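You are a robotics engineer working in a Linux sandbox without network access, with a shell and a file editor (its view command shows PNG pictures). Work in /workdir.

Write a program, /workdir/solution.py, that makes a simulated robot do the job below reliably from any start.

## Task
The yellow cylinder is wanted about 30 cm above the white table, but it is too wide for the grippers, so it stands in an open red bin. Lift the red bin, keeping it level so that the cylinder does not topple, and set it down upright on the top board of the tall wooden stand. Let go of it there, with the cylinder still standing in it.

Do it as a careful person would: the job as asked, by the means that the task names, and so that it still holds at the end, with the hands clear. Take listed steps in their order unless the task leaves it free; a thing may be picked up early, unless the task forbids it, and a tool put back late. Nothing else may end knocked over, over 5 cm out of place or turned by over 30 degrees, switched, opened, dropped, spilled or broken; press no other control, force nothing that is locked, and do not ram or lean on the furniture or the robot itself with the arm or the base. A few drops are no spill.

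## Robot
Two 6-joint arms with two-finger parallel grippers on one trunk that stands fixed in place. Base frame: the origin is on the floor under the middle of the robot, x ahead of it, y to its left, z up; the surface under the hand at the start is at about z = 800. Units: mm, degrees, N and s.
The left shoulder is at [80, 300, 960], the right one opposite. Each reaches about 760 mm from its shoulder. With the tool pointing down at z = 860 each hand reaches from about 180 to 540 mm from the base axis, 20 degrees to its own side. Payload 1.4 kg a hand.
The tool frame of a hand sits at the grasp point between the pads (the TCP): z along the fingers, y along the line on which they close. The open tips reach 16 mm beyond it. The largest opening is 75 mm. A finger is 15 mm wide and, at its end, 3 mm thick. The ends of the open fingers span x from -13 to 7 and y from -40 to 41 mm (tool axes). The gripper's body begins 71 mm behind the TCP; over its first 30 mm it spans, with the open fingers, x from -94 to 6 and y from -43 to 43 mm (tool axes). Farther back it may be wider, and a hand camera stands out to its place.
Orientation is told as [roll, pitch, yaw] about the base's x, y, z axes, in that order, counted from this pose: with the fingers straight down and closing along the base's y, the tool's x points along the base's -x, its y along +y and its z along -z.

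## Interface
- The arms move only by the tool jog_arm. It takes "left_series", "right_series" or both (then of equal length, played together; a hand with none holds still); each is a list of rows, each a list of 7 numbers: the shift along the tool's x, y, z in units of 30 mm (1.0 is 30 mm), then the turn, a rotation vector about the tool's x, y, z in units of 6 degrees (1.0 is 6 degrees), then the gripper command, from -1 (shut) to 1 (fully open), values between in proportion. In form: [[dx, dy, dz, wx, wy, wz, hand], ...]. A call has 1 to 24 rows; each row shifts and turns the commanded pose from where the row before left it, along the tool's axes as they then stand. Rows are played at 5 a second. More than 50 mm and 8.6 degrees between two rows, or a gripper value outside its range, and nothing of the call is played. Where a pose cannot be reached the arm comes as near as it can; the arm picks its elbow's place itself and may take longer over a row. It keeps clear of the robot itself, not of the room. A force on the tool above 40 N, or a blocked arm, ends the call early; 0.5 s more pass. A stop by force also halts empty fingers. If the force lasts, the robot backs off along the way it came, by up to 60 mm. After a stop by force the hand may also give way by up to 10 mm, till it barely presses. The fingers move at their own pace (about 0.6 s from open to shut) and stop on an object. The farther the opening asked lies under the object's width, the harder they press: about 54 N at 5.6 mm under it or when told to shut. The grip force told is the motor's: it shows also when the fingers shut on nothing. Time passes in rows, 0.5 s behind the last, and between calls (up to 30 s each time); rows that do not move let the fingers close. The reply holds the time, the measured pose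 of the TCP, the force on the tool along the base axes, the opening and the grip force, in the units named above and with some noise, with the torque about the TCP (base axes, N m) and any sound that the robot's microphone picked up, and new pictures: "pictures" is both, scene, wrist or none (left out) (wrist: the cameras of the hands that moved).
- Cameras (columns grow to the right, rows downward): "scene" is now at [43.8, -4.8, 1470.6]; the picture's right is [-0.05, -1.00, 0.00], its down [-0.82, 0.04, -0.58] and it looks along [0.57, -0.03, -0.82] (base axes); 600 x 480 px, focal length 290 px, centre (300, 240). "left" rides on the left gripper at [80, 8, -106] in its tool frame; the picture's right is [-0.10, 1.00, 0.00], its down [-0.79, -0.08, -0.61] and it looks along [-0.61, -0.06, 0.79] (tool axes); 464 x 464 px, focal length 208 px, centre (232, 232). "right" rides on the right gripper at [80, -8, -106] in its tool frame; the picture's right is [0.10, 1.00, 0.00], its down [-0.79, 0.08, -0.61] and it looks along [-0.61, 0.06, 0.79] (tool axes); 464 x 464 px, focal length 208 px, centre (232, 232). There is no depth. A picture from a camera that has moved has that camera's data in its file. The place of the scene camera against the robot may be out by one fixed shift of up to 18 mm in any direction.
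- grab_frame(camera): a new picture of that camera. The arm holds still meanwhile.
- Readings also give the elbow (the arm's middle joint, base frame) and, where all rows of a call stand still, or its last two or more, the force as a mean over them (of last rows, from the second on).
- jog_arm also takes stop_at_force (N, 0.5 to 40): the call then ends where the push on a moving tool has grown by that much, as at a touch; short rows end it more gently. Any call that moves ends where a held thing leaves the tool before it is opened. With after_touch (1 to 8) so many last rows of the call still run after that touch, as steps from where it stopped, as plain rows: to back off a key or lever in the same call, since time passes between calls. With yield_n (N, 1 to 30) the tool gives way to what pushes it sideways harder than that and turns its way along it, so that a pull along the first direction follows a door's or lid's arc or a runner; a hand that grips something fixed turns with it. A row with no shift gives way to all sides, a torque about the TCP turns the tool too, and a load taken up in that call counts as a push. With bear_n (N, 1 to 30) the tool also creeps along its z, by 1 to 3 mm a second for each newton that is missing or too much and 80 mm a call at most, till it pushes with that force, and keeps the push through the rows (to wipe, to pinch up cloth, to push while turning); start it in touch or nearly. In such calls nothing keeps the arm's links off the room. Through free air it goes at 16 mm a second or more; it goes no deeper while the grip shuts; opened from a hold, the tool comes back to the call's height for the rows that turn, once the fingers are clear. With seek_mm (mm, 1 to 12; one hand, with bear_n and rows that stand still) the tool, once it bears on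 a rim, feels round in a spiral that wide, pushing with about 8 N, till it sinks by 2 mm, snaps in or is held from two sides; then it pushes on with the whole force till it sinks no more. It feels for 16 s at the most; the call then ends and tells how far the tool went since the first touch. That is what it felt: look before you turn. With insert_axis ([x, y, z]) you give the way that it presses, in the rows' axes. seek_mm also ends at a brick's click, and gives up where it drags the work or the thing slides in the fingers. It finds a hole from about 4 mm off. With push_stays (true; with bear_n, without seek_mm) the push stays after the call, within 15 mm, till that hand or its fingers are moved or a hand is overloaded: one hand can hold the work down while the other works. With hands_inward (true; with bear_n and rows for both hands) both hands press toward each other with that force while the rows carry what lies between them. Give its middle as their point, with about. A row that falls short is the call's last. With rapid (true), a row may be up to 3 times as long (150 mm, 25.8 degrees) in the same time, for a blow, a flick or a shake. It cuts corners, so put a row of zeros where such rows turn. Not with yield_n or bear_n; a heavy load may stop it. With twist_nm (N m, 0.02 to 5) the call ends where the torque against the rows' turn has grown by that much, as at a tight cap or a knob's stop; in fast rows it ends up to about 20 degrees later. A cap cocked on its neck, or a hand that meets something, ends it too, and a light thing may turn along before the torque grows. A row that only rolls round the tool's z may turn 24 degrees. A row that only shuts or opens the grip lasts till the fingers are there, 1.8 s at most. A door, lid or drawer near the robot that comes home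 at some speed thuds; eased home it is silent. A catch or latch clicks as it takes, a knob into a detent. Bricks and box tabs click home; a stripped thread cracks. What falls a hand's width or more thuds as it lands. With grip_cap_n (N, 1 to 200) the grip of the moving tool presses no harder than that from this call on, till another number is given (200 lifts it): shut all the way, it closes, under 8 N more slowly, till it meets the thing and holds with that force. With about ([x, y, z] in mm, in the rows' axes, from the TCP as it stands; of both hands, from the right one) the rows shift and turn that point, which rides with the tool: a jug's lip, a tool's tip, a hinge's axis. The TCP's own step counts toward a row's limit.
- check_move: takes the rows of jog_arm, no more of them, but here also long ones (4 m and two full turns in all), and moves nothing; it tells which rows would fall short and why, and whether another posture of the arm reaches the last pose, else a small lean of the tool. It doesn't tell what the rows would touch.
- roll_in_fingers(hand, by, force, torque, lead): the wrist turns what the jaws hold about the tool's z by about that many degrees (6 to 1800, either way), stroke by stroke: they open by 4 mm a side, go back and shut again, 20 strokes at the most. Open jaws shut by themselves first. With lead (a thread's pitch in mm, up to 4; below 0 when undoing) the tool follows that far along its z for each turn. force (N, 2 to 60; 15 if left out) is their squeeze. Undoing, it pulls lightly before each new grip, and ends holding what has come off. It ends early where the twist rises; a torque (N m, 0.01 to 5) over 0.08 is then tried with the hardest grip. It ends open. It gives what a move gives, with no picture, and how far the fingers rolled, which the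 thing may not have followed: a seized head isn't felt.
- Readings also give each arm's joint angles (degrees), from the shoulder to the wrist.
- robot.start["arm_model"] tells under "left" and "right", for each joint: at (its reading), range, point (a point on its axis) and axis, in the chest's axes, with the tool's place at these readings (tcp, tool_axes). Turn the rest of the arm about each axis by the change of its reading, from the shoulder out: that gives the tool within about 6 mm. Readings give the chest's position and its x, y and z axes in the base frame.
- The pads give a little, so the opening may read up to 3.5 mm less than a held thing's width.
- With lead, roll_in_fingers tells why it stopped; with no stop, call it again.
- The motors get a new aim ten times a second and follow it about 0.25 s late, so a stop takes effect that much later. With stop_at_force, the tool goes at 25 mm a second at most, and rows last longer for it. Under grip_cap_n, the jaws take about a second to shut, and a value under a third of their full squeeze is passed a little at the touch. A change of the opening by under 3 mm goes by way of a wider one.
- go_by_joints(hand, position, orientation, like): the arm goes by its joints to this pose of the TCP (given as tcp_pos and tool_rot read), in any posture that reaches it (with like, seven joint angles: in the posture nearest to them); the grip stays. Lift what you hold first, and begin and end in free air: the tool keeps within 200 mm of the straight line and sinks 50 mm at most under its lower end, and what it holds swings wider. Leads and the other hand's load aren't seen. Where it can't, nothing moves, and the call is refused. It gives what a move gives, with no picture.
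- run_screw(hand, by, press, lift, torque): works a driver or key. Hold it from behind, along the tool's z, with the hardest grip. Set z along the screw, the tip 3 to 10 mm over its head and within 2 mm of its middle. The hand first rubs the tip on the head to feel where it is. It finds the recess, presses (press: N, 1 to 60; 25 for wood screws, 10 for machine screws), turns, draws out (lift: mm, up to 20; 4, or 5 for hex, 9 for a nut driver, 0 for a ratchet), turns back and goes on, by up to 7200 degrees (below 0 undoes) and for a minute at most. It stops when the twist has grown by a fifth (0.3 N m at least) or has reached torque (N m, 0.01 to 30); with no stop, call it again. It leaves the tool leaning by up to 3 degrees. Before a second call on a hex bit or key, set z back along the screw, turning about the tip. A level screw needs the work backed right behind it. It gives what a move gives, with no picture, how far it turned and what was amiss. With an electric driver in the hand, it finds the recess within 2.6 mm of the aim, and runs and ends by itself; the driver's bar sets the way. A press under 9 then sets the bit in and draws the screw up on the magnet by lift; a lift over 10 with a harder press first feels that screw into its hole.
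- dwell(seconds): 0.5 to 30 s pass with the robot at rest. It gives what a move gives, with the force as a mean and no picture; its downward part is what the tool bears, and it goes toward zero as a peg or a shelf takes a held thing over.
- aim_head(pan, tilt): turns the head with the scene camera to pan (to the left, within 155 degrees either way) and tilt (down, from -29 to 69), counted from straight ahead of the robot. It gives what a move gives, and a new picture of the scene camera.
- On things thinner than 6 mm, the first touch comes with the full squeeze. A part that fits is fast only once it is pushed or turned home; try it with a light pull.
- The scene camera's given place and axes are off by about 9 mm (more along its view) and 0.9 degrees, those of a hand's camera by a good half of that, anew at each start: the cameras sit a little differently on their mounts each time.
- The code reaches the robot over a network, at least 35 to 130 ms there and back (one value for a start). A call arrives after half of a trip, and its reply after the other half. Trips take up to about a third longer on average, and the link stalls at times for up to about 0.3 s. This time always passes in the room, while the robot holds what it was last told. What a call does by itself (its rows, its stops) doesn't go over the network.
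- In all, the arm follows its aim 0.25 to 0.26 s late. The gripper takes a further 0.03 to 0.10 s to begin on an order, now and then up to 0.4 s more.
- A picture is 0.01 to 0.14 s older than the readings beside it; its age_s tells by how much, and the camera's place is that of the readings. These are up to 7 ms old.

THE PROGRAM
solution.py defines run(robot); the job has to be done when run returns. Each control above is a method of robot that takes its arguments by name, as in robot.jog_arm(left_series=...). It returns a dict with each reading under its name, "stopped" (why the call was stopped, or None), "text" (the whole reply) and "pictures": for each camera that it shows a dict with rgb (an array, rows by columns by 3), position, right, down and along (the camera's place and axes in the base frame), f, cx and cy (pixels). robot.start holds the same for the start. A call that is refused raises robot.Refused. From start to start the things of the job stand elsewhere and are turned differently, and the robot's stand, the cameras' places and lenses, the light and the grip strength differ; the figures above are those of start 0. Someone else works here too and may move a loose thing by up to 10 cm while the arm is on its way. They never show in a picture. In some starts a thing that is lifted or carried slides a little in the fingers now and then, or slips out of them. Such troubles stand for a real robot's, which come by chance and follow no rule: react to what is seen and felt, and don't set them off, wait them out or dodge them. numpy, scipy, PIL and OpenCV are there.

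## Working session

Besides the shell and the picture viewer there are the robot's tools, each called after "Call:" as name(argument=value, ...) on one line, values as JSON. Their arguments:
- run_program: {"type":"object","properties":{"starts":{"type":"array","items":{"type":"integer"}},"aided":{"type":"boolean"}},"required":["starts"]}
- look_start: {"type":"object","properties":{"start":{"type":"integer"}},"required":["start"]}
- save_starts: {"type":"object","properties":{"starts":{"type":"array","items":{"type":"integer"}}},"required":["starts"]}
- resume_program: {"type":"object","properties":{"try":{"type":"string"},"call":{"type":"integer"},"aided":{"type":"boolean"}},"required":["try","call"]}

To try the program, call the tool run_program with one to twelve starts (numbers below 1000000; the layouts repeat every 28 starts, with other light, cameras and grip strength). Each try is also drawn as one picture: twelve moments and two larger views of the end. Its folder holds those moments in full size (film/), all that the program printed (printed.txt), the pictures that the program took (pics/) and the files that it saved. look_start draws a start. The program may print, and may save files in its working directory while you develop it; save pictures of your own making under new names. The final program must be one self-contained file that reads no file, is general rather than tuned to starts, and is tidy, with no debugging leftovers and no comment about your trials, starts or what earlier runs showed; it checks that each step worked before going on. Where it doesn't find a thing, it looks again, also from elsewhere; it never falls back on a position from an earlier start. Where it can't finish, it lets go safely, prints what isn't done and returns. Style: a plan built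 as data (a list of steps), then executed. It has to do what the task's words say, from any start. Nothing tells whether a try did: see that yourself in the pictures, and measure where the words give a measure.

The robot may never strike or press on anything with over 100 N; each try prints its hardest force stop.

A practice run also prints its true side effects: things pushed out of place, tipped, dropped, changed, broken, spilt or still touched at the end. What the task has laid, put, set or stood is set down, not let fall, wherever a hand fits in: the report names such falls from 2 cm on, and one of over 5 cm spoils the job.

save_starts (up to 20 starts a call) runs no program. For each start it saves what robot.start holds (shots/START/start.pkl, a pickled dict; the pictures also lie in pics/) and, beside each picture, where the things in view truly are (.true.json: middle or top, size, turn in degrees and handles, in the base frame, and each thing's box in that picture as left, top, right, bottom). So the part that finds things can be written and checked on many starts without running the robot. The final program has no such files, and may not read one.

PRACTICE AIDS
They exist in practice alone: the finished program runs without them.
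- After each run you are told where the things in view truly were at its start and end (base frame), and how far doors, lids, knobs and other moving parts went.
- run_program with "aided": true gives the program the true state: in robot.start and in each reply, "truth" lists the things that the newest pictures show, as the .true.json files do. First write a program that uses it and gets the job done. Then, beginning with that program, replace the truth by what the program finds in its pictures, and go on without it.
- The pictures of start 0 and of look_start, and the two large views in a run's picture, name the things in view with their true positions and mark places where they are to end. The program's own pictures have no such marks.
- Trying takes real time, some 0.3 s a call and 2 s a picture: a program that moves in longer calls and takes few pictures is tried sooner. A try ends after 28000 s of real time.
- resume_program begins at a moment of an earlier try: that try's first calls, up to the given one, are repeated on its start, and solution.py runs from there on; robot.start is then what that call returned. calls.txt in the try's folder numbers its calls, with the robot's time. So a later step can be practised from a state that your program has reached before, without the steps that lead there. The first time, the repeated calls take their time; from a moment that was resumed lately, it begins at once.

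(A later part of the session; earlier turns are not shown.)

Call:
run_program(starts=[1,2,3,4,5,8], aided=true)

```text
start 1: the program ran to its end; ended at 75 s after 48 calls; force stops 0; side effects: none; picture: runs/007_start1/film.png
truly, at the start (base frame, mm): parts bin middle [477.0, 130.0, 862.0], turned -90.0 degrees; top of the tall wooden stand top [547.0, -170.0, 1100.0], turned -90.0 degrees; green octagonal prism middle [527.0, 400.0, 870.0], turned -90.0 degrees; yellow cylinder middle [477.0, 130.0, 900.0], turned -90.0 degrees; tall wooden stand middle [547.0, -170.0, 950.0], turned -90.0 degrees
truly, at the end (base frame, mm): parts bin middle [547.0, -173.0, 1162.0], turned -90.0 degrees; upper clamp knob middle [439.0, -695.0, 1109.0], turned to 0.0 degrees (shut 0.0, open 180.0); tall wooden stand middle [547.0, -170.0, 950.0], turned -90.0 degrees; green octagonal prism middle [527.0, 400.0, 870.0], turned -90.0 degrees; yellow cylinder middle [549.0, -173.0, 1200.0], turned -91.0 degrees
truly, parts that move: upper clamp knob turns from 0 (shut) to 180 (open) degrees: 0 at the start, 0 to 0 on the way, 0 at the end
GRIP right [-73. -68.] 0.0 0.7
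Done: the bin stands on the top board with the cylinder upright in it.
tilts [3, 1, 1, 0, 2, 1, 1, 2] pitch [68, 69, 68, 69, 69, 69, 69, 69] gz [101, 101, 101, 101, 101, 101, 101, 101] grip 52.8

start 2: the program ran to its end; ended at 87 s after 48 calls; force stops 0; side effects: none; picture: runs/007_start2/film.png
truly, at the start (base frame, mm): parts bin middle [339.0, 130.0, 862.0], turned -90.0 degrees; top of the tall wooden stand top [409.0, -170.0, 1100.0], turned -90.0 degrees; green octagonal prism middle [389.0, 400.0, 870.0], turned -90.0 degrees; tall wooden stand middle [409.0, -170.0, 950.0], turned -90.0 degrees; yellow cylinder middle [339.0, 130.0, 900.0], turned -90.0 degrees
truly, at the end (base frame, mm): parts bin middle [402.0, -173.0, 1162.0], turned -84.0 degrees; green octagonal prism middle [389.0, 400.0, 870.0], turned -90.0 degrees; tall wooden stand middle [409.0, -170.0, 950.0], turned -90.0 degrees; yellow cylinder middle [402.0, -175.0, 1200.0], turned -83.0 degrees; upper clamp knob middle [339.0, -695.0, 1109.0], turned to 0.0 degrees (shut 0.0, open 180.0)
truly, parts that move: upper clamp knob turns from 0 (shut) to 180 (open) degrees: 0 at the start, 0 to 0 on the way, 0 at the end
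GRIP right [-73. -53.] 5.0 9.4
Done: the bin stands on the top board with the cylinder upright in it.
tilts [1, 1, 1, 1, 1, 2, 1, 1] pitch [53, 53, 53, 53, 53, 53, 53, 53] gz [99, 98, 99, 98, 98, 98, 98, 98] grip 51.5

start 3: the program ran to its end; ended at 75 s after 50 calls; force stops 0; side effects: none; picture: runs/007_start3/film.png
truly, at the start (base frame, mm): parts bin middle [500.0, 368.0, 862.0], turned -90.0 degrees; top of the tall wooden stand top [570.0, 68.0, 1100.0], turned -90.0 degrees; green octagonal prism middle [550.0, 638.0, 870.0], turned -90.0 degrees; yellow cylinder middle [500.0, 368.0, 900.0], turned -90.0 degrees; tall wooden stand middle [570.0, 68.0, 950.0], turned -90.0 degrees
truly, at the end (base frame, mm): parts bin middle [572.0, 65.0, 1162.0], turned -95.0 degrees; top of the tall wooden stand top [570.0, 68.0, 1100.0], turned -90.0 degrees; upper clamp knob middle [389.0, -645.0, 1109.0], turned to 0.0 degrees (shut 0.0, open 180.0)
truly, parts that move: upper clamp knob turns from 0 (shut) to 180 (open) degrees: 0 at the start, 0 to 0 on the way, 0 at the end
GRIP left [ 73. -71.] -5.0 1.6
Done: the bin stands on the top board with the cylinder upright in it.
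tilts [0, 1, 2, 1, 1, 1, 1, 1, 1] pitch [71, 71, 70, 71, 71, 71, 71, 71, 71] gz [99, 100, 99, 100, 99, 99, 100, 100, 99] grip 58.4

start 4: the program ran to its end; ended at 87 s after 52 calls; force stops 0; side effects: none; picture: runs/007_start4/film.png
truly, at the start (base frame, mm): parts bin middle [549.0, 80.0, 862.0], turned -90.0 degrees; top of the tall wooden stand top [619.0, -220.0, 1100.0], turned -90.0 degrees; green octagonal prism middle [599.0, 350.0, 870.0], turned -90.0 degrees; tall wooden stand middle [619.0, -220.0, 950.0], turned -90.0 degrees; yellow cylinder middle [549.0, 80.0, 900.0], turned -90.0 degrees
truly, at the end (base frame, mm): parts bin middle [618.0, -219.0, 1162.0], turned -95.0 degrees; upper clamp knob middle [389.0, -745.0, 1109.0], turned to 0.0 degrees (shut 0.0, open 180.0); tall wooden stand middle [619.0, -220.0, 950.0], turned -90.0 degrees
truly, parts that move: upper clamp knob turns from 0 (shut) to 180 (open) degrees: 0 at the start, 0 to 0 on the way, 0 at the end
GRIP right [-73. -74.] -5.0 1.7
Done: the bin stands on the top board with the cylinder upright in it.
tilts [1, 2, 0, 1, 3, 1, 1, 2, 0, 1] pitch [74, 74, 74, 74, 74, 73, 73, 74, 74, 74] gz [102, 102, 103, 102, 102, 102, 102, 102, 102, 103] grip 53.4

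start 5: the program ran to its end; ended at 77 s after 53 calls; force stops 0; side effects: none; picture: runs/007_start5/film.png
truly, at the start (base frame, mm): parts bin middle [450.0, -98.0, 862.0], turned -90.0 degrees; top of the tall wooden stand top [520.0, -398.0, 1100.0], turned -90.0 degrees; green octagonal prism middle [500.0, 172.0, 870.0], turned -90.0 degrees; tall wooden stand middle [520.0, -398.0, 950.0], turned -90.0 degrees; yellow cylinder middle [450.0, -98.0, 900.0], turned -90.0 degrees
truly, at the end (base frame, mm): parts bin middle [514.0, -393.0, 1162.0], turned -89.0 degrees; tall wooden stand middle [520.0, -398.0, 950.0], turned -90.0 degrees; yellow cylinder middle [514.0, -393.0, 1200.0], turned -89.0 degrees; upper clamp knob middle [339.0, -745.0, 1109.0], turned to 0.0 degrees (shut 0.0, open 180.0)
truly, parts that move: upper clamp knob turns from 0 (shut) to 180 (open) degrees: 0 at the start, 0 to 0 on the way, 0 at the end
GRIP right [ 73. -62.] 0.0 0.2
Done: the bin stands on the top board with the cylinder upright in it.
tilts [1, 0, 4, 1, 3, 2, 1, 0] pitch [62, 62, 61, 62, 62, 62, 62, 62] gz [97, 97, 97, 97, 97, 97, 97, 97] grip 55.3

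start 8: the program ran to its end; ended at 81 s after 53 calls; force stops 0; side effects: none; picture: runs/007_start8/film.png
truly, at the start (base frame, mm): parts bin middle [450.0, 228.0, 862.0], turned -90.0 degrees; top of the tall wooden stand top [520.0, -72.0, 1100.0], turned -90.0 degrees; yellow cylinder middle [450.0, 228.0, 900.0], turned -90.0 degrees; tall wooden stand middle [520.0, -72.0, 950.0], turned -90.0 degrees; green octagonal prism middle [500.0, 498.0, 870.0], turned -90.0 degrees
truly, at the end (base frame, mm): parts bin middle [516.0, -76.0, 1162.0], turned -86.0 degrees; green octagonal prism middle [500.0, 498.0, 870.0], turned -90.0 degrees; upper clamp knob middle [339.0, -745.0, 1109.0], turned to 0.0 degrees (shut 0.0, open 180.0); tall wooden stand middle [520.0, -72.0, 950.0], turned -90.0 degrees
truly, parts that move: upper clamp knob turns from 0 (shut) to 180 (open) degrees: 0 at the start, 0 to 0 on the way, 0 at the end
GRIP right [-73. -68.] 5.0 0.9
Done: the bin stands on the top board with the cylinder upright in it.
tilts [1, 1, 0, 2, 2, 0, 1, 1, 0] pitch [68, 68, 68, 68, 68, 68, 68, 68, 68] gz [95, 95, 95, 95, 95, 95, 95, 96, 95] grip 55.0
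```

View /workdir/runs/007_start2/film.png

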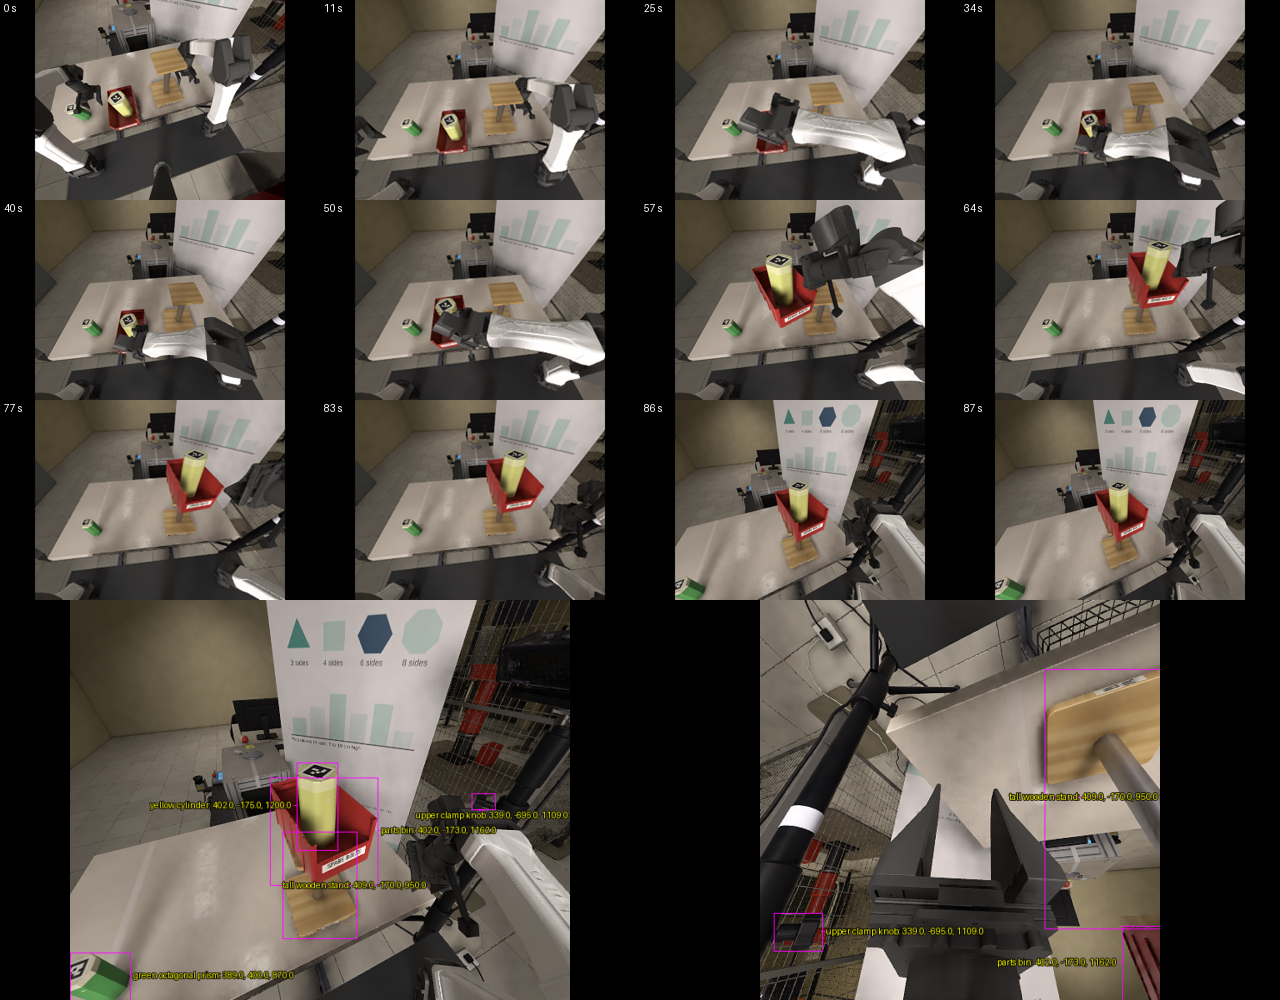

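View /workdir/runs/007_start3/film.png

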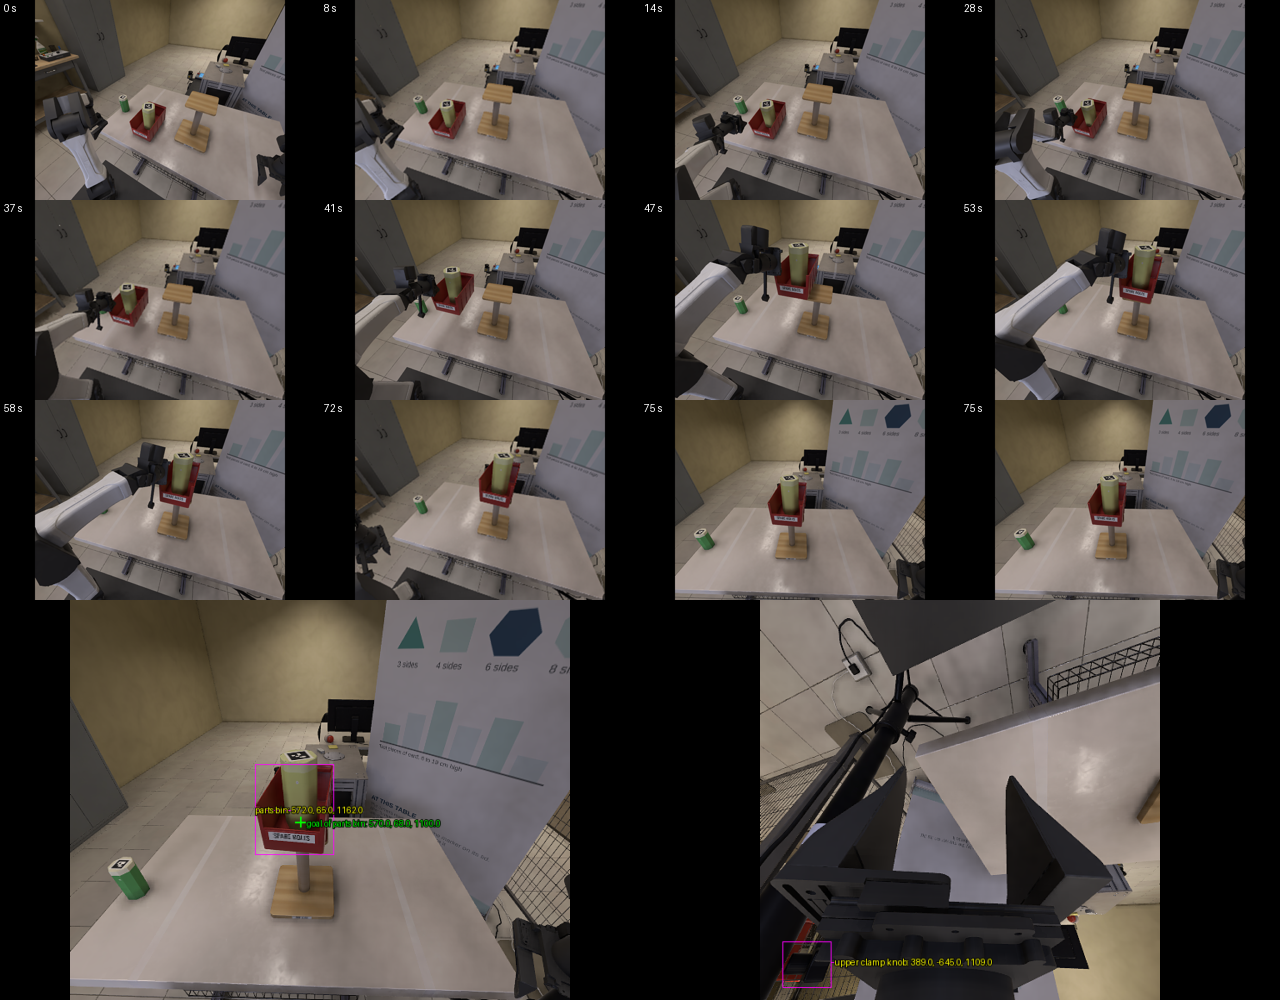

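```bash
cd /workdir; cut -c1-250 runs/007_start1/log.txt
```

```text
== find the bin and the stand t 0.0 cpu 0.3
     fit scene red [497.7 133.  801.    0.2   0.    0.1] 0.83
     fit scene wood [ 561.5 -174.   811.6   -0.3    0.4    0.1] 0.89
     fit scene red [494.7 133.4 800.2   0.3   0.1   0.1] 0.81
     fit scene wood [ 557.7 -174.8  812.7   -0.1    0.5   -0. ] 0.88
== choose a hand and a grip t 2.6 cpu 2.9
GRIP right [-73. -68.] 0.0 0.7
== park the free hand t 2.6 cpu 3.0
   mv #2 t 9.2 left aim [ 146.3  449.7 1015.9    0.   -15.    60. ] err [ 2.1  0.2  1.4 -0.  -0.2 -0.5] F [2.1, 0.3, 1.6] gap 75.1 0.0 q [ 60. -25. 115.  75.   0.   0.]
== bring the hand before the bin t 9.2 cpu 4.1
   mv #4 t 17.9 right aim [334.8  60.2 965.   -0.  -68.    0.1] err [ 1.  -0.6  3.9  0.4  0.3 -0.1] F [-1.1, -0.6, 3.7] gap 43.1 0.0 q [ 69.  18. 107.  14. -60.  44.]
     fit scene red [499.7 134.  798.1   0.1   0.   -0.1] 0.57
     fit scene wood [ 558.3 -175.   812.4   -0.2    0.5   -0.1] 0.91
== put the fingers astride the wall t 17.9 cpu 7.0
     fit wrist red [479.1 120.  788.8  -3.    1.7  -0.4] 0.92
   hold True [-148.2  -70.5  172.3    3.4  -69.5    0.5]
   mv #7 t 21.4 right aim [322.9  57.3 958.1  -3.4 -66.6  -0.3] err [ 0.7 -0.2  2.1  0.7 -0.1  0.3] F [-0.5, -3.1, -0.1] gap 43.1 0.0 q [ 71.  19. 104.  22. -61.  48.]
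     fit wrist red [480.  121.7 788.4  -2.7   1.7   0.2] 0.86
   hold True [-161.6  -72.2  163.7    0.1  -68.4   -0.2]
   mv #9 t 23.3 right aim [357.4  55.1 935.6  -3.5 -66.2  -0.1] err [-0.1  0.5  7.3  0.5 -0.7 -0.3] F [-2.2, 0.8, 3.4] gap 43.1 0.1 q [ 66.  22. 106.  10. -58.  40.]
     fit wrist red [481.7 120.7 787.5  -2.7   1.8  -0. ] 0.95
   hold True [-129.2  -72.5  148.    -0.2  -68.7   -0.4]
   mv #11 t 24.6 right aim [359.9  54.3 929.8  -3.3 -65.5   0.3] err [-0.7  1.8  6.1  0.5 -0.9 -0.2] F [-0.9, -0.1, 2.8] gap 43.1 0.0 q [ 65.  22. 107.   9. -56.  40.]
     fit wrist red [481.7 121.7 788.7  -2.6   1.9   0.1] 0.93
   hold True [-127.3  -72.2  139.9   -0.1  -68.3    0. ]
   mv #13 t 27.0 right aim [421.2  51.5 886.9  -3.1 -65.2   0.3] err [-2.4 -2.3  1.5 -0.3 -0.1 -0.4] F [-2.1, -4.9, 1.3] gap 43.1 0.1 q [ 57.  32. 106.  -6. -51.  31.]
     fit wrist red [482.9 125.2 789.9  -2.6   1.7   0.1] 0.70
   hold True [-67.  -80.2  93.1  -0.8 -67.   -0.3]
   mv #15 t 28.3 right aim [424.4  59.  893.5  -2.3 -66.2   0.6] err [-1.8 -2.1  1.2 -0.2  0.1 -0.2] F [-2.1, -1.9, 1.0] gap 43.1 0.1 q [ 58.  32. 104.  -7. -51.  30.]
     fit wrist red [482.3 125.2 789.7  -2.4   2.    0.1] 0.83
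   hold True [-63.2 -72.5 100.   -0.1 -68.1   0.3]
== grip the wall t 28.3 cpu 7.6
   mv #17 t 31.0 right aim [424.4  59.  893.5  -2.3 -66.2   0.6] err [-1.  -0.5  2.9  0.6 -0.2 -0.4] F [-2.6, -4.1, 1.1] gap 3.0 52.8 q [ 58.  32. 104.  -7. -51.  30.]
     fit wrist red [480.  131.  789.8  -2.6   2.1   1.7] 0.84
   hold True [-62.4 -75.5 101.1   1.  -68.4  -1.6]
     fit scene red [491.6 133.1 802.   -2.9   1.7   2. ] 0.56
     fit scene wood [ 564.3 -175.8  809.4   -0.1    0.1    0.4] 0.88
   LOAD bin [491.6 133.1 802.   -2.9   1.7   2. ] misread [11.6  2.1 12.2 -0.3 -0.4  0.3] TRUE [('parts', [475.0, 136.0, 863.0], 2.0, 0, [800.0, 926.0]), ('yello', [477.0, 135.0, 900.0], 1.0, 0, [804.0, 996.0])]
== lift the bin and level it t 31.0 cpu 8.2
   mv #20 t 35.4 right aim [436.4  70.4 968.7  10.3 -74.3  -1.1] err [-13.1 -14.9 -53.5  -9.8   6.2   2.4] F [1.2, -0.4, -7.0] gap 3.0 53.6 q [ 57.  25. 105. -14. -53.  32.]
     fit wrist red [481.7 130.9 811.8  -1.3   0.5   2.3] 0.77
   hold True [-62.3 -75.3 101.2   1.8 -68.6  -1.6]
     fit scene red [491.7 133.6 823.8  -1.2  -0.3   3. ] 0.64
     fit scene wood [ 559.  -175.1  812.    -0.2    0.5    0.2] 0.90
   LOAD bin [491.7 133.6 823.8  -1.2  -0.3   3. ] misread [10.1  2.7 12.   0.1 -0.8  0.6] TRUE [('parts', [474.0, 134.0, 883.0], 3.0, 2, [817.0, 949.0]), ('yello', [474.0, 133.0, 920.0], 2.0, 2, [823.0, 1017.0])]
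== carry the bin over the board t 35.4 cpu 8.8
   mv #23 t 41.4 right aim [ 439.6   43.6 1047.7   11.5  -74.6    0.5] err [-13.2 -10.  -55.4  -9.7   6.5   1.4] F [-2.2, -2.4, -8.7] gap 3.0 52.9 q [ 55.  14. 102.  -3. -49.  30.]
     fit wrist red [484.1 111.9 891.3   0.    0.5   2.9] 0.89
   hold True [-62.4 -75.2 100.5   1.9 -68.5  -1.7]
     fit scene red [493.6 114.4 905.4  -0.3  -0.5   3.1] 0.73
     fit scene wood [ 561.3 -175.8  810.5   -0.2    0.4    0.1] 0.76
   LOAD bin [493.6 114.4 905.4  -0.3  -0.5   3.1] misread [ 9.5  2.5 14.2 -0.3 -1.   0.3] TRUE [('parts', [475.0, 115.0, 962.0], 3.0, 2, [895.0, 1030.0]), ('yello', [476.0, 113.0, 1000.0], 2.0, 2, [902.0, 1098.0])]
   mv #26 t 44.6 right aim [ 443.2   -3.1 1159.1   11.4  -75.2    3.1] err [ -7.1  -5.3 -56.6  -9.7   7.2   1.5] F [-3.2, -2.9, -10.6] gap 3.0 52.7 q [ 49.   5.  89.  16. -41.  25.]
     fit wrist red [ 488.6   72.8 1000.4    0.3    1.2    5.4] 0.87
   hold True [-62.1 -75.3 101.3   1.9 -68.6  -1.7]
     fit scene red [ 497.8   75.5 1019.4    0.1    0.     5.5] 0.69
     fit scene wood [ 565.8 -175.6  808.7    0.    -0.    -0.2] 0.66
   LOAD bin [ 497.8   75.5 1019.4    0.1    0.     5.5] misread [ 9.2  2.7 19.  -0.1 -1.2  0.1] TRUE [('parts', [480.0, 76.0, 1073.0], 6.0, 2, [1006.0, 1140.0]), ('yello', [481.0, 74.0, 1110.0], 5.0, 2, [1012.0, 1208.0])]
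   mv #29 t 48.0 right aim [ 445.2  -58.4 1256.8   10.4  -76.1    4.6] err [ -4.    0.1 -53.2  -8.2   7.7   0.7] F [1.4, 3.9, -3.0] gap 3.0 52.7 q [ 42.   3.  68.  35. -34.  20.]
     fit wrist red [ 493.7   24.6 1103.2    0.9    0.8    6.1] 0.87
   hold True [-62.4 -75.2 100.9   1.9 -68.6  -1.7]
     fit scene red [ 502.9   28.2 1125.9    1.7   -0.5    6.2] 0.82
     fit scene wood [ 561.  -176.3  806.9   -0.1   -0.     0.2] 0.68
   LOAD bin [ 502.9   28.2 1125.9    1.7   -0.5    6.2] misread [ 9.2  3.5 22.7  0.8 -1.2  0. ] TRUE [('parts', [485.0, 27.0, 1176.0], 6.0, 3, [1108.0, 1245.0]), ('yello', [486.0, 25.0, 1214.0], 5.0, 3, [1115.0, 1312.0])]
   mv #32 t 51.0 right aim [ 466.1 -143.3 1278.7    6.7  -76.8    3.1] err [ -4.6  -2.1 -52.8  -6.8   9.7   0.5] F [2.7, 2.9, -0.5] gap 3.0 53.0 q [ 29.  -0.  66.  38. -23.  13.]
     fit wrist red [ 514.5  -68.  1121.1   -1.3    1.9    4.8] 0.87
   hold True [-62.6 -75.2 101.1   1.8 -68.6  -1.7]
     fit scene red [ 525.1  -66.1 1145.5   -0.3    0.5    4.8] 0.92
     fit scene wood [ 560.8 -176.1  807.5   -0.1    0.     0. ] 0.68
   LOAD bin [ 525.1  -66.1 1145.5   -0.3    0.5    4.8] misread [10.6  1.8 24.5  1.2 -1.3  0. ] TRUE [('parts', [509.0, -64.0, 1195.0], 5.0, 0, [1132.0, 1258.0]), ('yello', [510.0, -65.0, 1232.0], 4.0, 0, [1136.0, 1329.0])]
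   mv #35 t 54.1 right aim [ 495.  -247.2 1278.6    4.6  -78.1   -1.1] err [ -6.1  -3.1 -55.4  -3.4  11.4   0.3] F [1.0, 2.2, -3.1] gap 3.0 52.5 q [ 10.  -2.  70.  34. -10.   7.]
     fit wrist red [ 547.5 -176.7 1119.2   -0.9    1.9    0.2] 0.85
   hold True [-62.3 -74.9 100.9   1.9 -68.7  -1.5]
     fit scene red [ 559.  -181.5 1142.2   -0.1    1.1   -0.2] 0.85
     fit scene wood [ 560.9 -175.9  807.8   -0.2    0.1    0.1] 0.54
   LOAD bin [ 559.  -181.5 1142.2   -0.1    1.1   -0.2] misread [11.5 -4.7 23.   0.7 -0.8 -0.4] TRUE [('parts', [543.0, -176.0, 1193.0], 0.0, 1, [1129.0, 1257.0]), ('yello', [544.0, -177.0, 1231.0], -1.0, 1, [1134.0, 1327.0])]
== set the bin on the board t 54.1 cpu 15.1
   mv #38 t 59.3 right aim [ 490.2 -243.7 1194.6    1.2  -68.5   -1.2] err [ 0.4 -2.2 -2.2 -0.8  0.2  0. ] F [-0.2, -0.3, -2.2] gap 3.0 53.1 q [ 11.  -5.  85.  32. -11.   6.]
     fit wrist red [ 551.8 -173.  1088.9   -1.5    0.4    0.3] 0.85
   hold True [-62.3 -75.3 101.1   1.9 -68.7  -1.5]
     fit scene red [ 565.7 -178.4 1115.    -0.3   -1.6   -0.3] 0.87
     fit scene wood [ 561.2 -176.3  806.9   -0.1   -0.     0.1] 0.64
   LOAD bin [ 565.7 -178.4 1115.    -0.3   -1.6   -0.3] misread [13.8 -5.4 26.   1.2 -1.9 -0.6] TRUE [('parts', [546.0, -173.0, 1165.0], 0.0, 2, [1098.0, 1233.0]), ('yello', [546.0, -174.0, 1203.0], -1.0, 2, [1105.0, 1301.0])]
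   mv #41 t 61.3 right aim [ 490.6 -245.9 1189.4    0.3  -68.3   -1.2] err [-0.4  0.   2.7 -0.2 -0.5  0. ] F [1.3, -0.3, 5.8] gap 3.0 53.1 q [ 11.  -5.  86.  31. -11.   5.]
== let go and draw back t 61.3 cpu 15.7
   mv #42 t 64.3 right aim [ 490.6 -245.9 1189.4    0.3  -68.3   -1.2] err [-0.5 -0.6  2.7 -0.2 -0.5  0. ] F [0.6, -0.4, 2.6] gap 43.0 0.1 q [ 11.  -5.  86.  31. -11.   5.]
   mv #43 t 67.4 right aim [ 388.2 -243.1 1229.    -1.5  -71.6    0.3] err [ 1.9  0.8 -0.8  0.2  0.1 -0. ] F [1.8, -0.7, 0.6] gap 43.0 0.0 q [ 18. -23.  92.  40. -17.   4.]
== take the hand away t 67.4 cpu 15.7
     fit scene red [ 566.2 -178.4 1111.5   -0.1    0.3   -0.1] 0.90
     fit scene wood [ 560.7 -176.1  807.3   -0.2   -0.1    0. ] 0.43
   mv #45 t 72.6 right aim [ 216.4 -372.9 1015.9    0.   -15.   -25. ] err [ 1.  -0.7  0.4 -0.3 -0.4  0.1] F [-2.0, 0.0, -2.9] gap 43.0 0.0 q [-25. -25. 115.  75.   0.  -0.]
== check the result t 72.6 cpu 17.3
     fit scene red [ 566.5 -178.3 1111.4   -0.     0.3   -0. ] 0.90
     fit scene wood [ 561.1 -176.2  807.    -0.2   -0.1    0.2] 0.42
     fit scene red [ 564.4 -178.1 1110.9    0.     0.2   -0.1] 0.88
     fit scene wood [ 557.4 -174.5  807.9   -0.    -0.1    0.2] 0.48
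Done: the bin stands on the top board with the cylinder upright in it.
tilts [3, 1, 1, 0, 2, 1, 1, 2] pitch [68, 69, 68, 69, 69, 69, 69, 69] gz [101, 101, 101, 101, 101, 101, 101, 101] grip 52.8
```

Call:
run_program(starts=[6,7,9,10,11,12,13,14,15,16,17,18], aided=true)

```text
start 6: the program ran to its end; ended at 76 s after 49 calls; force stops 0; side effects: none; picture: runs/008_start6/film.png
truly, at the start (base frame, mm): parts bin middle [500.0, 57.0, 862.0], turned -90.0 degrees; top of the tall wooden stand top [570.0, -243.0, 1100.0], turned -90.0 degrees; green octagonal prism middle [550.0, 327.0, 870.0], turned -90.0 degrees; yellow cylinder middle [500.0, 57.0, 900.0], turned -90.0 degrees; tall wooden stand middle [570.0, -243.0, 950.0], turned -90.0 degrees; upper clamp knob middle [389.0, -645.0, 1109.0], turned to 0.0 degrees (shut 0.0, open 180.0)
truly, at the end (base frame, mm): parts bin middle [572.0, -245.0, 1162.0], turned -94.0 degrees; top of the tall wooden stand top [570.0, -243.0, 1100.0], turned -90.0 degrees; upper clamp knob middle [389.0, -645.0, 1109.0], turned to 0.0 degrees (shut 0.0, open 180.0); tall wooden stand middle [570.0, -243.0, 950.0], turned -90.0 degrees; yellow cylinder middle [571.0, -245.0, 1200.0], turned -94.0 degrees; green octagonal prism middle [550.0, 327.0, 870.0], turned -90.0 degrees
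truly, parts that move: upper clamp knob turns from 0 (shut) to 180 (open) degrees: 0 at the start, 0 to 0 on the way, 0 at the end
GRIP right [-73. -68.] -5.0 0.8
Done: the bin stands on the top board with the cylinder upright in it.
tilts [1, 3, 0, 2, 2, 1, 1, 1] pitch [68, 68, 68, 68, 68, 68, 68, 68] gz [96, 96, 96, 96, 96, 96, 96, 96] grip 52.1

start 7: the program ran to its end; ended at 81 s after 54 calls; force stops 0; side effects: none; picture: runs/008_start7/film.png
truly, at the start (base frame, mm): parts bin middle [489.0, 180.0, 862.0], turned -90.0 degrees; top of the tall wooden stand top [559.0, -120.0, 1100.0], turned -90.0 degrees; yellow cylinder middle [489.0, 180.0, 900.0], turned -90.0 degrees; tall wooden stand middle [559.0, -120.0, 950.0], turned -90.0 degrees; green octagonal prism middle [539.0, 450.0, 870.0], turned -90.0 degrees
truly, at the end (base frame, mm): parts bin middle [554.0, -121.0, 1162.0], turned -91.0 degrees; upper clamp knob middle [439.0, -645.0, 1109.0], turned to 0.0 degrees (shut 0.0, open 180.0); green octagonal prism middle [539.0, 450.0, 870.0], turned -90.0 degrees; tall wooden stand middle [559.0, -120.0, 950.0], turned -90.0 degrees
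truly, parts that move: upper clamp knob turns from 0 (shut) to 180 (open) degrees: 0 at the start, 0 to 0 on the way, 0 at the end
GRIP right [-73. -71.] 0.0 1.2
Done: the bin stands on the top board with the cylinder upright in it.
tilts [2, 2, 0, 2, 1, 1, 1, 2, 1] pitch [71, 71, 71, 71, 71, 71, 71, 71, 71] gz [101, 101, 100, 100, 101, 101, 101, 101, 101] grip 56.6

start 9: the program ran to its end; ended at 78 s after 54 calls; force stops 0; side effects: none; picture: runs/008_start9/film.png
truly, at the start (base frame, mm): parts bin middle [500.0, 235.0, 862.0], turned -90.0 degrees; top of the tall wooden stand top [570.0, -65.0, 1100.0], turned -90.0 degrees; yellow cylinder middle [500.0, 235.0, 900.0], turned -90.0 degrees; tall wooden stand middle [570.0, -65.0, 950.0], turned -90.0 degrees; green octagonal prism middle [550.0, 505.0, 870.0], turned -90.0 degrees
truly, at the end (base frame, mm): parts bin middle [573.0, -66.0, 1162.0], turned -84.0 degrees; top of the tall wooden stand top [570.0, -65.0, 1100.0], turned -90.0 degrees; upper clamp knob middle [389.0, -695.0, 1109.0], turned to 0.0 degrees (shut 0.0, open 180.0); green octagonal prism middle [550.0, 505.0, 870.0], turned -90.0 degrees
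truly, parts that move: upper clamp knob turns from 0 (shut) to 180 (open) degrees: 0 at the start, 0 to 0 on the way, 0 at the end
GRIP right [-73. -71.] 5.0 1.6
Done: the bin stands on the top board with the cylinder upright in it.
tilts [2, 3, 0, 2, 1, 4, 4, 4, 2, 2] pitch [71, 71, 71, 71, 71, 75, 79, 85, 85, 86] gz [99, 99, 99, 99, 98, 102, 105, 111, 111, 112] grip 51.0

start 10: the program ran to its end; ended at 79 s after 49 calls; force stops 0; side effects: none; picture: runs/008_start10/film.png
truly, at the start (base frame, mm): parts bin middle [570.0, 80.0, 862.0], turned -90.0 degrees; top of the tall wooden stand top [640.0, -220.0, 1100.0], turned -90.0 degrees; green octagonal prism middle [620.0, 350.0, 870.0], turned -90.0 degrees; tall wooden stand middle [640.0, -220.0, 950.0], turned -90.0 degrees; yellow cylinder middle [570.0, 80.0, 900.0], turned -90.0 degrees
truly, at the end (base frame, mm): parts bin middle [646.0, -218.0, 1162.0], turned -95.0 degrees; top of the tall wooden stand top [640.0, -220.0, 1100.0], turned -90.0 degrees; upper clamp knob middle [339.0, -745.0, 1109.0], turned to 0.0 degrees (shut 0.0, open 180.0)
truly, parts that move: upper clamp knob turns from 0 (shut) to 180 (open) degrees: 0 at the start, 0 to 0 on the way, 0 at the end
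GRIP right [-73. -77.] -5.0 2.6
Done: the bin stands on the top board with the cylinder upright in it.
tilts [1, 2, 1, 1, 2, 1, 0, 1, 2] pitch [77, 78, 78, 78, 78, 78, 78, 78, 78] gz [102, 102, 102, 102, 102, 102, 102, 102, 102] grip 59.9

start 11: the program ran to its end; ended at 288 s after 186 calls; force stops 0; side effects: none; picture: runs/008_start11/film.png
truly, at the start (base frame, mm): parts bin middle [550.0, 216.0, 862.0], turned -90.0 degrees; top of the tall wooden stand top [620.0, -84.0, 1100.0], turned -90.0 degrees; yellow cylinder middle [550.0, 216.0, 900.0], turned -90.0 degrees; green octagonal prism middle [600.0, 486.0, 870.0], turned -90.0 degrees; tall wooden stand middle [620.0, -84.0, 950.0], turned -90.0 degrees
truly, at the end (base frame, mm): parts bin middle [518.0, 189.0, 862.0], turned -78.0 degrees; top of the tall wooden stand top [620.0, -84.0, 1100.0], turned -90.0 degrees; upper clamp knob middle [439.0, -645.0, 1109.0], turned to 0.0 degrees (shut 0.0, open 180.0)
truly, parts that move: upper clamp knob turns from 0 (shut) to 180 (open) degrees: 0 at the start, 0 to 0 on the way, 0 at the end
GRIP right [-73. -77.] 0.0 2.6
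Could not lift the bin and level it: the right arm stopped: stopped in row 16 (right hand): the arm was blocked; the commanded pose is now the measured one.
GRIP right [-73. -77.] 0.0 2.6
Could not carry the bin over the board: the right arm stopped: stopped in row 8 (right hand): the held thing left the tool; the commanded pose is now the measured one.
GRIP right [-73. -77.] -5.0 2.6
Could not lift the bin and level it: the right arm stopped: stopped in row 15 (right hand): the arm was blocked; the commanded pose is now the measured one.
Could not carry the bin back: the right arm stopped: stopped in row 6 (right hand): the arm was blocked; the commanded pose is now the measured one.
GRIP right [-73. -77.] -5.0 2.6
Could not lift the bin and level it: the right arm stopped: stopped in row 15 (right hand): the arm was blocked; the commanded pose is now the measured one.
Could not carry the bin back: the right arm stopped: stopped in row 6 (right hand): the arm was blocked; the commanded pose is now the measured one.
Could not carry the bin back: the right arm stopped: stopped in row 4 (right hand): the arm was blocked; the commanded pose is now the measured one.
Not done: the bin is not known to stand on the top board with the cylinder upright in it.
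tilts [1, 5, 1, 0, 2, 1, 2, 0, 1, 3, 5, 5, 2, 0, 1, 1, 3, 5, 5, 2, 5, 0, 1] pitch [77, 77, 77, 76, 76, 76, 76, 77, 77, 78, 77, 76, 76, 76, 76, 76, 76, 76, 75, 75, 73, 73, 73] gz [101, 101, 100, 100, 100, 101, 101, 101, 100, 101, 101, 101, 101, 101, 101, 97, 99, 99, 99, 99, 99, 99, 99] grip 53.0

start 12: the program ran to its end; ended at 187 s after 116 calls; force stops 0; side effects: none; picture: runs/008_start12/film.png
truly, at the start (base frame, mm): parts bin middle [450.0, -49.0, 862.0], turned -90.0 degrees; top of the tall wooden stand top [520.0, -349.0, 1100.0], turned -90.0 degrees; green octagonal prism middle [500.0, 221.0, 870.0], turned -90.0 degrees; tall wooden stand middle [520.0, -349.0, 950.0], turned -90.0 degrees; yellow cylinder middle [450.0, -49.0, 900.0], turned -90.0 degrees
truly, at the end (base frame, mm): parts bin middle [527.0, -352.0, 1162.0], turned -107.0 degrees; top of the tall wooden stand top [520.0, -349.0, 1100.0], turned -90.0 degrees; tall wooden stand middle [520.0, -349.0, 950.0], turned -90.0 degrees; upper clamp knob middle [339.0, -695.0, 1109.0], turned to 0.0 degrees (shut 0.0, open 180.0); yellow cylinder middle [525.0, -353.0, 1200.0], turned -113.0 degrees; green octagonal prism middle [500.0, 221.0, 870.0], turned -90.0 degrees
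truly, parts that move: upper clamp knob turns from 0 (shut) to 180 (open) degrees: 0 at the start, 0 to 0 on the way, 0 at the end; depth camera turns from 0 (shut) to 35 (open) degrees: 20 at the start, 20 to 20 on the way, 20 at the end
GRIP right [ 73. -65.] 0.0 0.5
Could not put the fingers astride the wall: the hand does not come into line with the bin's wall.
GRIP right [-73. -65.] -5.0 0.6
Could not lift the bin and level it: the bin is not in the fingers.
GRIP right [ 73. -65.] 5.0 0.5
Could not put the fingers astride the wall: the hand does not come into line with the bin's wall.
GRIP right [-73. -65.] -5.0 0.5
Done: the bin stands on the top board with the cylinder upright in it.
tilts [1, 2, 1, 1, 3, 1, 1, 0, 1] pitch [65, 65, 66, 66, 69, 68, 70, 70, 70] gz [100, 101, 101, 101, 103, 103, 105, 104, 104] grip 57.0

start 13: the program ran to its end; ended at 78 s after 50 calls; force stops 0; side effects: none; picture: runs/008_start13/film.png
truly, at the start (base frame, mm): parts bin middle [450.0, 332.0, 862.0], turned -90.0 degrees; top of the tall wooden stand top [520.0, 32.0, 1100.0], turned -90.0 degrees; green octagonal prism middle [500.0, 602.0, 870.0], turned -90.0 degrees; yellow cylinder middle [450.0, 332.0, 900.0], turned -90.0 degrees; tall wooden stand middle [520.0, 32.0, 950.0], turned -90.0 degrees
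truly, at the end (base frame, mm): parts bin middle [524.0, 28.0, 1162.0], turned -100.0 degrees; top of the tall wooden stand top [520.0, 32.0, 1100.0], turned -90.0 degrees; upper clamp knob middle [339.0, -645.0, 1109.0], turned to 0.0 degrees (shut 0.0, open 180.0); green octagonal prism middle [500.0, 602.0, 870.0], turned -90.0 degrees
truly, parts that move: upper clamp knob turns from 0 (shut) to 180 (open) degrees: 0 at the start, 0 to 0 on the way, 0 at the end
GRIP left [ 73. -68.] -10.0 2.3
Done: the bin stands on the top board with the cylinder upright in it.
tilts [2, 1, 2, 1, 1, 2, 1, 0, 1] pitch [69, 69, 69, 69, 69, 69, 69, 69, 69] gz [102, 102, 102, 102, 102, 102, 102, 102, 102] grip 56.5

start 14: the program ran to its end; ended at 165 s after 98 calls; force stops 0; side effects: none; picture: runs/008_start14/film.png
truly, at the start (base frame, mm): parts bin middle [407.0, 130.0, 862.0], turned -90.0 degrees; top of the tall wooden stand top [477.0, -170.0, 1100.0], turned -90.0 degrees; green octagonal prism middle [457.0, 400.0, 870.0], turned -90.0 degrees; tall wooden stand middle [477.0, -170.0, 950.0], turned -90.0 degrees; yellow cylinder middle [407.0, 130.0, 900.0], turned -90.0 degrees
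truly, at the end (base frame, mm): parts bin middle [476.0, -173.0, 1162.0], turned -92.0 degrees; green octagonal prism middle [457.0, 400.0, 870.0], turned -90.0 degrees; tall wooden stand middle [477.0, -170.0, 950.0], turned -90.0 degrees; upper clamp knob middle [389.0, -695.0, 1109.0], turned to 0.0 degrees (shut 0.0, open 180.0); yellow cylinder middle [480.0, -169.0, 1200.0], turned -83.0 degrees
truly, parts that move: upper clamp knob turns from 0 (shut) to 180 (open) degrees: 0 at the start, 0 to 0 on the way, 0 at the end
GRIP right [-73. -56.] 0.0 0.5
Could not lift the bin and level it: the bin is not in the fingers.
GRIP right [-73. -56.] 0.0 2.1
Could not lift the bin and level it: the bin is not in the fingers.
GRIP right [-73. -56.] 0.0 1.7
Done: the bin stands on the top board with the cylinder upright in it.
tilts [5, 1, 5, 5, 1, 1, 0, 0, 1, 2, 0, 1] pitch [56, 56, 56, 56, 56, 56, 56, 56, 56, 60, 60, 60] gz [97, 97, 102, 99, 99, 99, 99, 99, 98, 100, 100, 100] grip 52.3

start 15: the program ran to its end; ended at 89 s after 49 calls; force stops 0; side effects: none; picture: runs/008_start15/film.png
truly, at the start (base frame, mm): parts bin middle [550.0, 5.0, 862.0], turned -90.0 degrees; top of the tall wooden stand top [620.0, -295.0, 1100.0], turned -90.0 degrees; green octagonal prism middle [600.0, 275.0, 870.0], turned -90.0 degrees; tall wooden stand middle [620.0, -295.0, 950.0], turned -90.0 degrees; yellow cylinder middle [550.0, 5.0, 900.0], turned -90.0 degrees
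truly, at the end (base frame, mm): parts bin middle [623.0, -296.0, 1162.0], turned -94.0 degrees; top of the tall wooden stand top [620.0, -295.0, 1100.0], turned -90.0 degrees; upper clamp knob middle [439.0, -695.0, 1109.0], turned to 0.0 degrees (shut 0.0, open 180.0); tall wooden stand middle [620.0, -295.0, 950.0], turned -90.0 degrees
truly, parts that move: upper clamp knob turns from 0 (shut) to 180 (open) degrees: 0 at the start, 0 to 0 on the way, 0 at the end; camera swivel turns from -75 (shut) to 30 (open) degrees: -0 at the start, -0 to -0 on the way, -0 at the end; depth camera turns from 0 (shut) to 35 (open) degrees: 20 at the start, 20 to 20 on the way, 20 at the end
GRIP right [-73. -71.] -5.0 1.4
Could not bring the hand before the bin: the bin has been moved.
GRIP right [-73. -71.] -5.0 1.4
Done: the bin stands on the top board with the cylinder upright in it.
tilts [1, 1, 1, 0, 2, 1, 1, 1] pitch [71, 71, 71, 72, 72, 72, 72, 72] gz [100, 100, 100, 100, 100, 101, 100, 100] grip 58.2

start 16: the program ran to its end; ended at 86 s after 58 calls; force stops 0; side effects: none; picture: runs/008_start16/film.png
truly, at the start (base frame, mm): parts bin middle [450.0, 212.0, 862.0], turned -90.0 degrees; top of the tall wooden stand top [520.0, -88.0, 1100.0], turned -90.0 degrees; yellow cylinder middle [450.0, 212.0, 900.0], turned -90.0 degrees; tall wooden stand middle [520.0, -88.0, 950.0], turned -90.0 degrees; green octagonal prism middle [500.0, 482.0, 870.0], turned -90.0 degrees
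truly, at the end (base frame, mm): parts bin middle [514.0, -86.0, 1162.0], turned -88.0 degrees; upper clamp knob middle [339.0, -645.0, 1109.0], turned to 0.0 degrees (shut 0.0, open 180.0); green octagonal prism middle [500.0, 482.0, 870.0], turned -90.0 degrees; tall wooden stand middle [520.0, -88.0, 950.0], turned -90.0 degrees
truly, parts that move: upper clamp knob turns from 0 (shut) to 180 (open) degrees: 0 at the start, 0 to 0 on the way, 0 at the end
GRIP right [-73. -65.] 0.0 0.4
Done: the bin stands on the top board with the cylinder upright in it.
tilts [4, 1, 3, 2, 3, 2, 2, 2, 1, 0] pitch [66, 66, 66, 66, 66, 65, 65, 65, 66, 65] gz [105, 105, 105, 105, 104, 104, 103, 103, 103, 104] grip 51.0

start 17: the program ran to its end; ended at 119 s after 70 calls; force stops 0; side effects: none; picture: runs/008_start17/film.png
truly, at the start (base frame, mm): parts bin middle [550.0, 119.0, 862.0], turned -90.0 degrees; top of the tall wooden stand top [620.0, -181.0, 1100.0], turned -90.0 degrees; green octagonal prism middle [600.0, 389.0, 870.0], turned -90.0 degrees; yellow cylinder middle [550.0, 119.0, 900.0], turned -90.0 degrees; tall wooden stand middle [620.0, -181.0, 950.0], turned -90.0 degrees
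truly, at the end (base frame, mm): parts bin middle [619.0, -181.0, 1162.0], turned -89.0 degrees; upper clamp knob middle [439.0, -645.0, 1109.0], turned to 0.0 degrees (shut 0.0, open 180.0)
truly, parts that move: upper clamp knob turns from 0 (shut) to 180 (open) degrees: 0 at the start, 0 to 0 on the way, 0 at the end
GRIP right [-73. -71.] 0.0 1.4
Could not lift the bin and level it: the bin is not in the fingers.
GRIP right [-73. -71.] 0.0 1.4
Done: the bin stands on the top board with the cylinder upright in it.
tilts [2, 4, 1, 1, 0, 0, 4, 0, 1, 1] pitch [72, 74, 72, 72, 72, 72, 76, 76, 76, 76] gz [101, 103, 101, 101, 101, 101, 104, 104, 105, 104] grip 57.2

start 18: the program ran to its end; ended at 79 s after 49 calls; force stops 0; side effects: none; picture: runs/008_start18/film.png
truly, at the start (base frame, mm): parts bin middle [525.0, 130.0, 862.0], turned -90.0 degrees; top of the tall wooden stand top [595.0, -170.0, 1100.0], turned -90.0 degrees; green octagonal prism middle [575.0, 400.0, 870.0], turned -90.0 degrees; yellow cylinder middle [525.0, 130.0, 900.0], turned -90.0 degrees; tall wooden stand middle [595.0, -170.0, 950.0], turned -90.0 degrees
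truly, at the end (base frame, mm): parts bin middle [596.0, -167.0, 1162.0], turned -88.0 degrees; top of the tall wooden stand top [595.0, -170.0, 1100.0], turned -90.0 degrees; upper clamp knob middle [339.0, -695.0, 1109.0], turned to 0.0 degrees (shut 0.0, open 180.0); tall wooden stand middle [595.0, -170.0, 950.0], turned -90.0 degrees
truly, parts that move: upper clamp knob turns from 0 (shut) to 180 (open) degrees: 0 at the start, 0 to 0 on the way, 0 at the end
GRIP right [-73. -68.] 0.0 0.9
Done: the bin stands on the top board with the cylinder upright in it.
tilts [2, 1, 1, 1, 1, 0, 1, 0, 1] pitch [68, 68, 68, 68, 68, 68, 68, 68, 68] gz [102, 103, 102, 103, 103, 102, 103, 103, 103] grip 50.5
```

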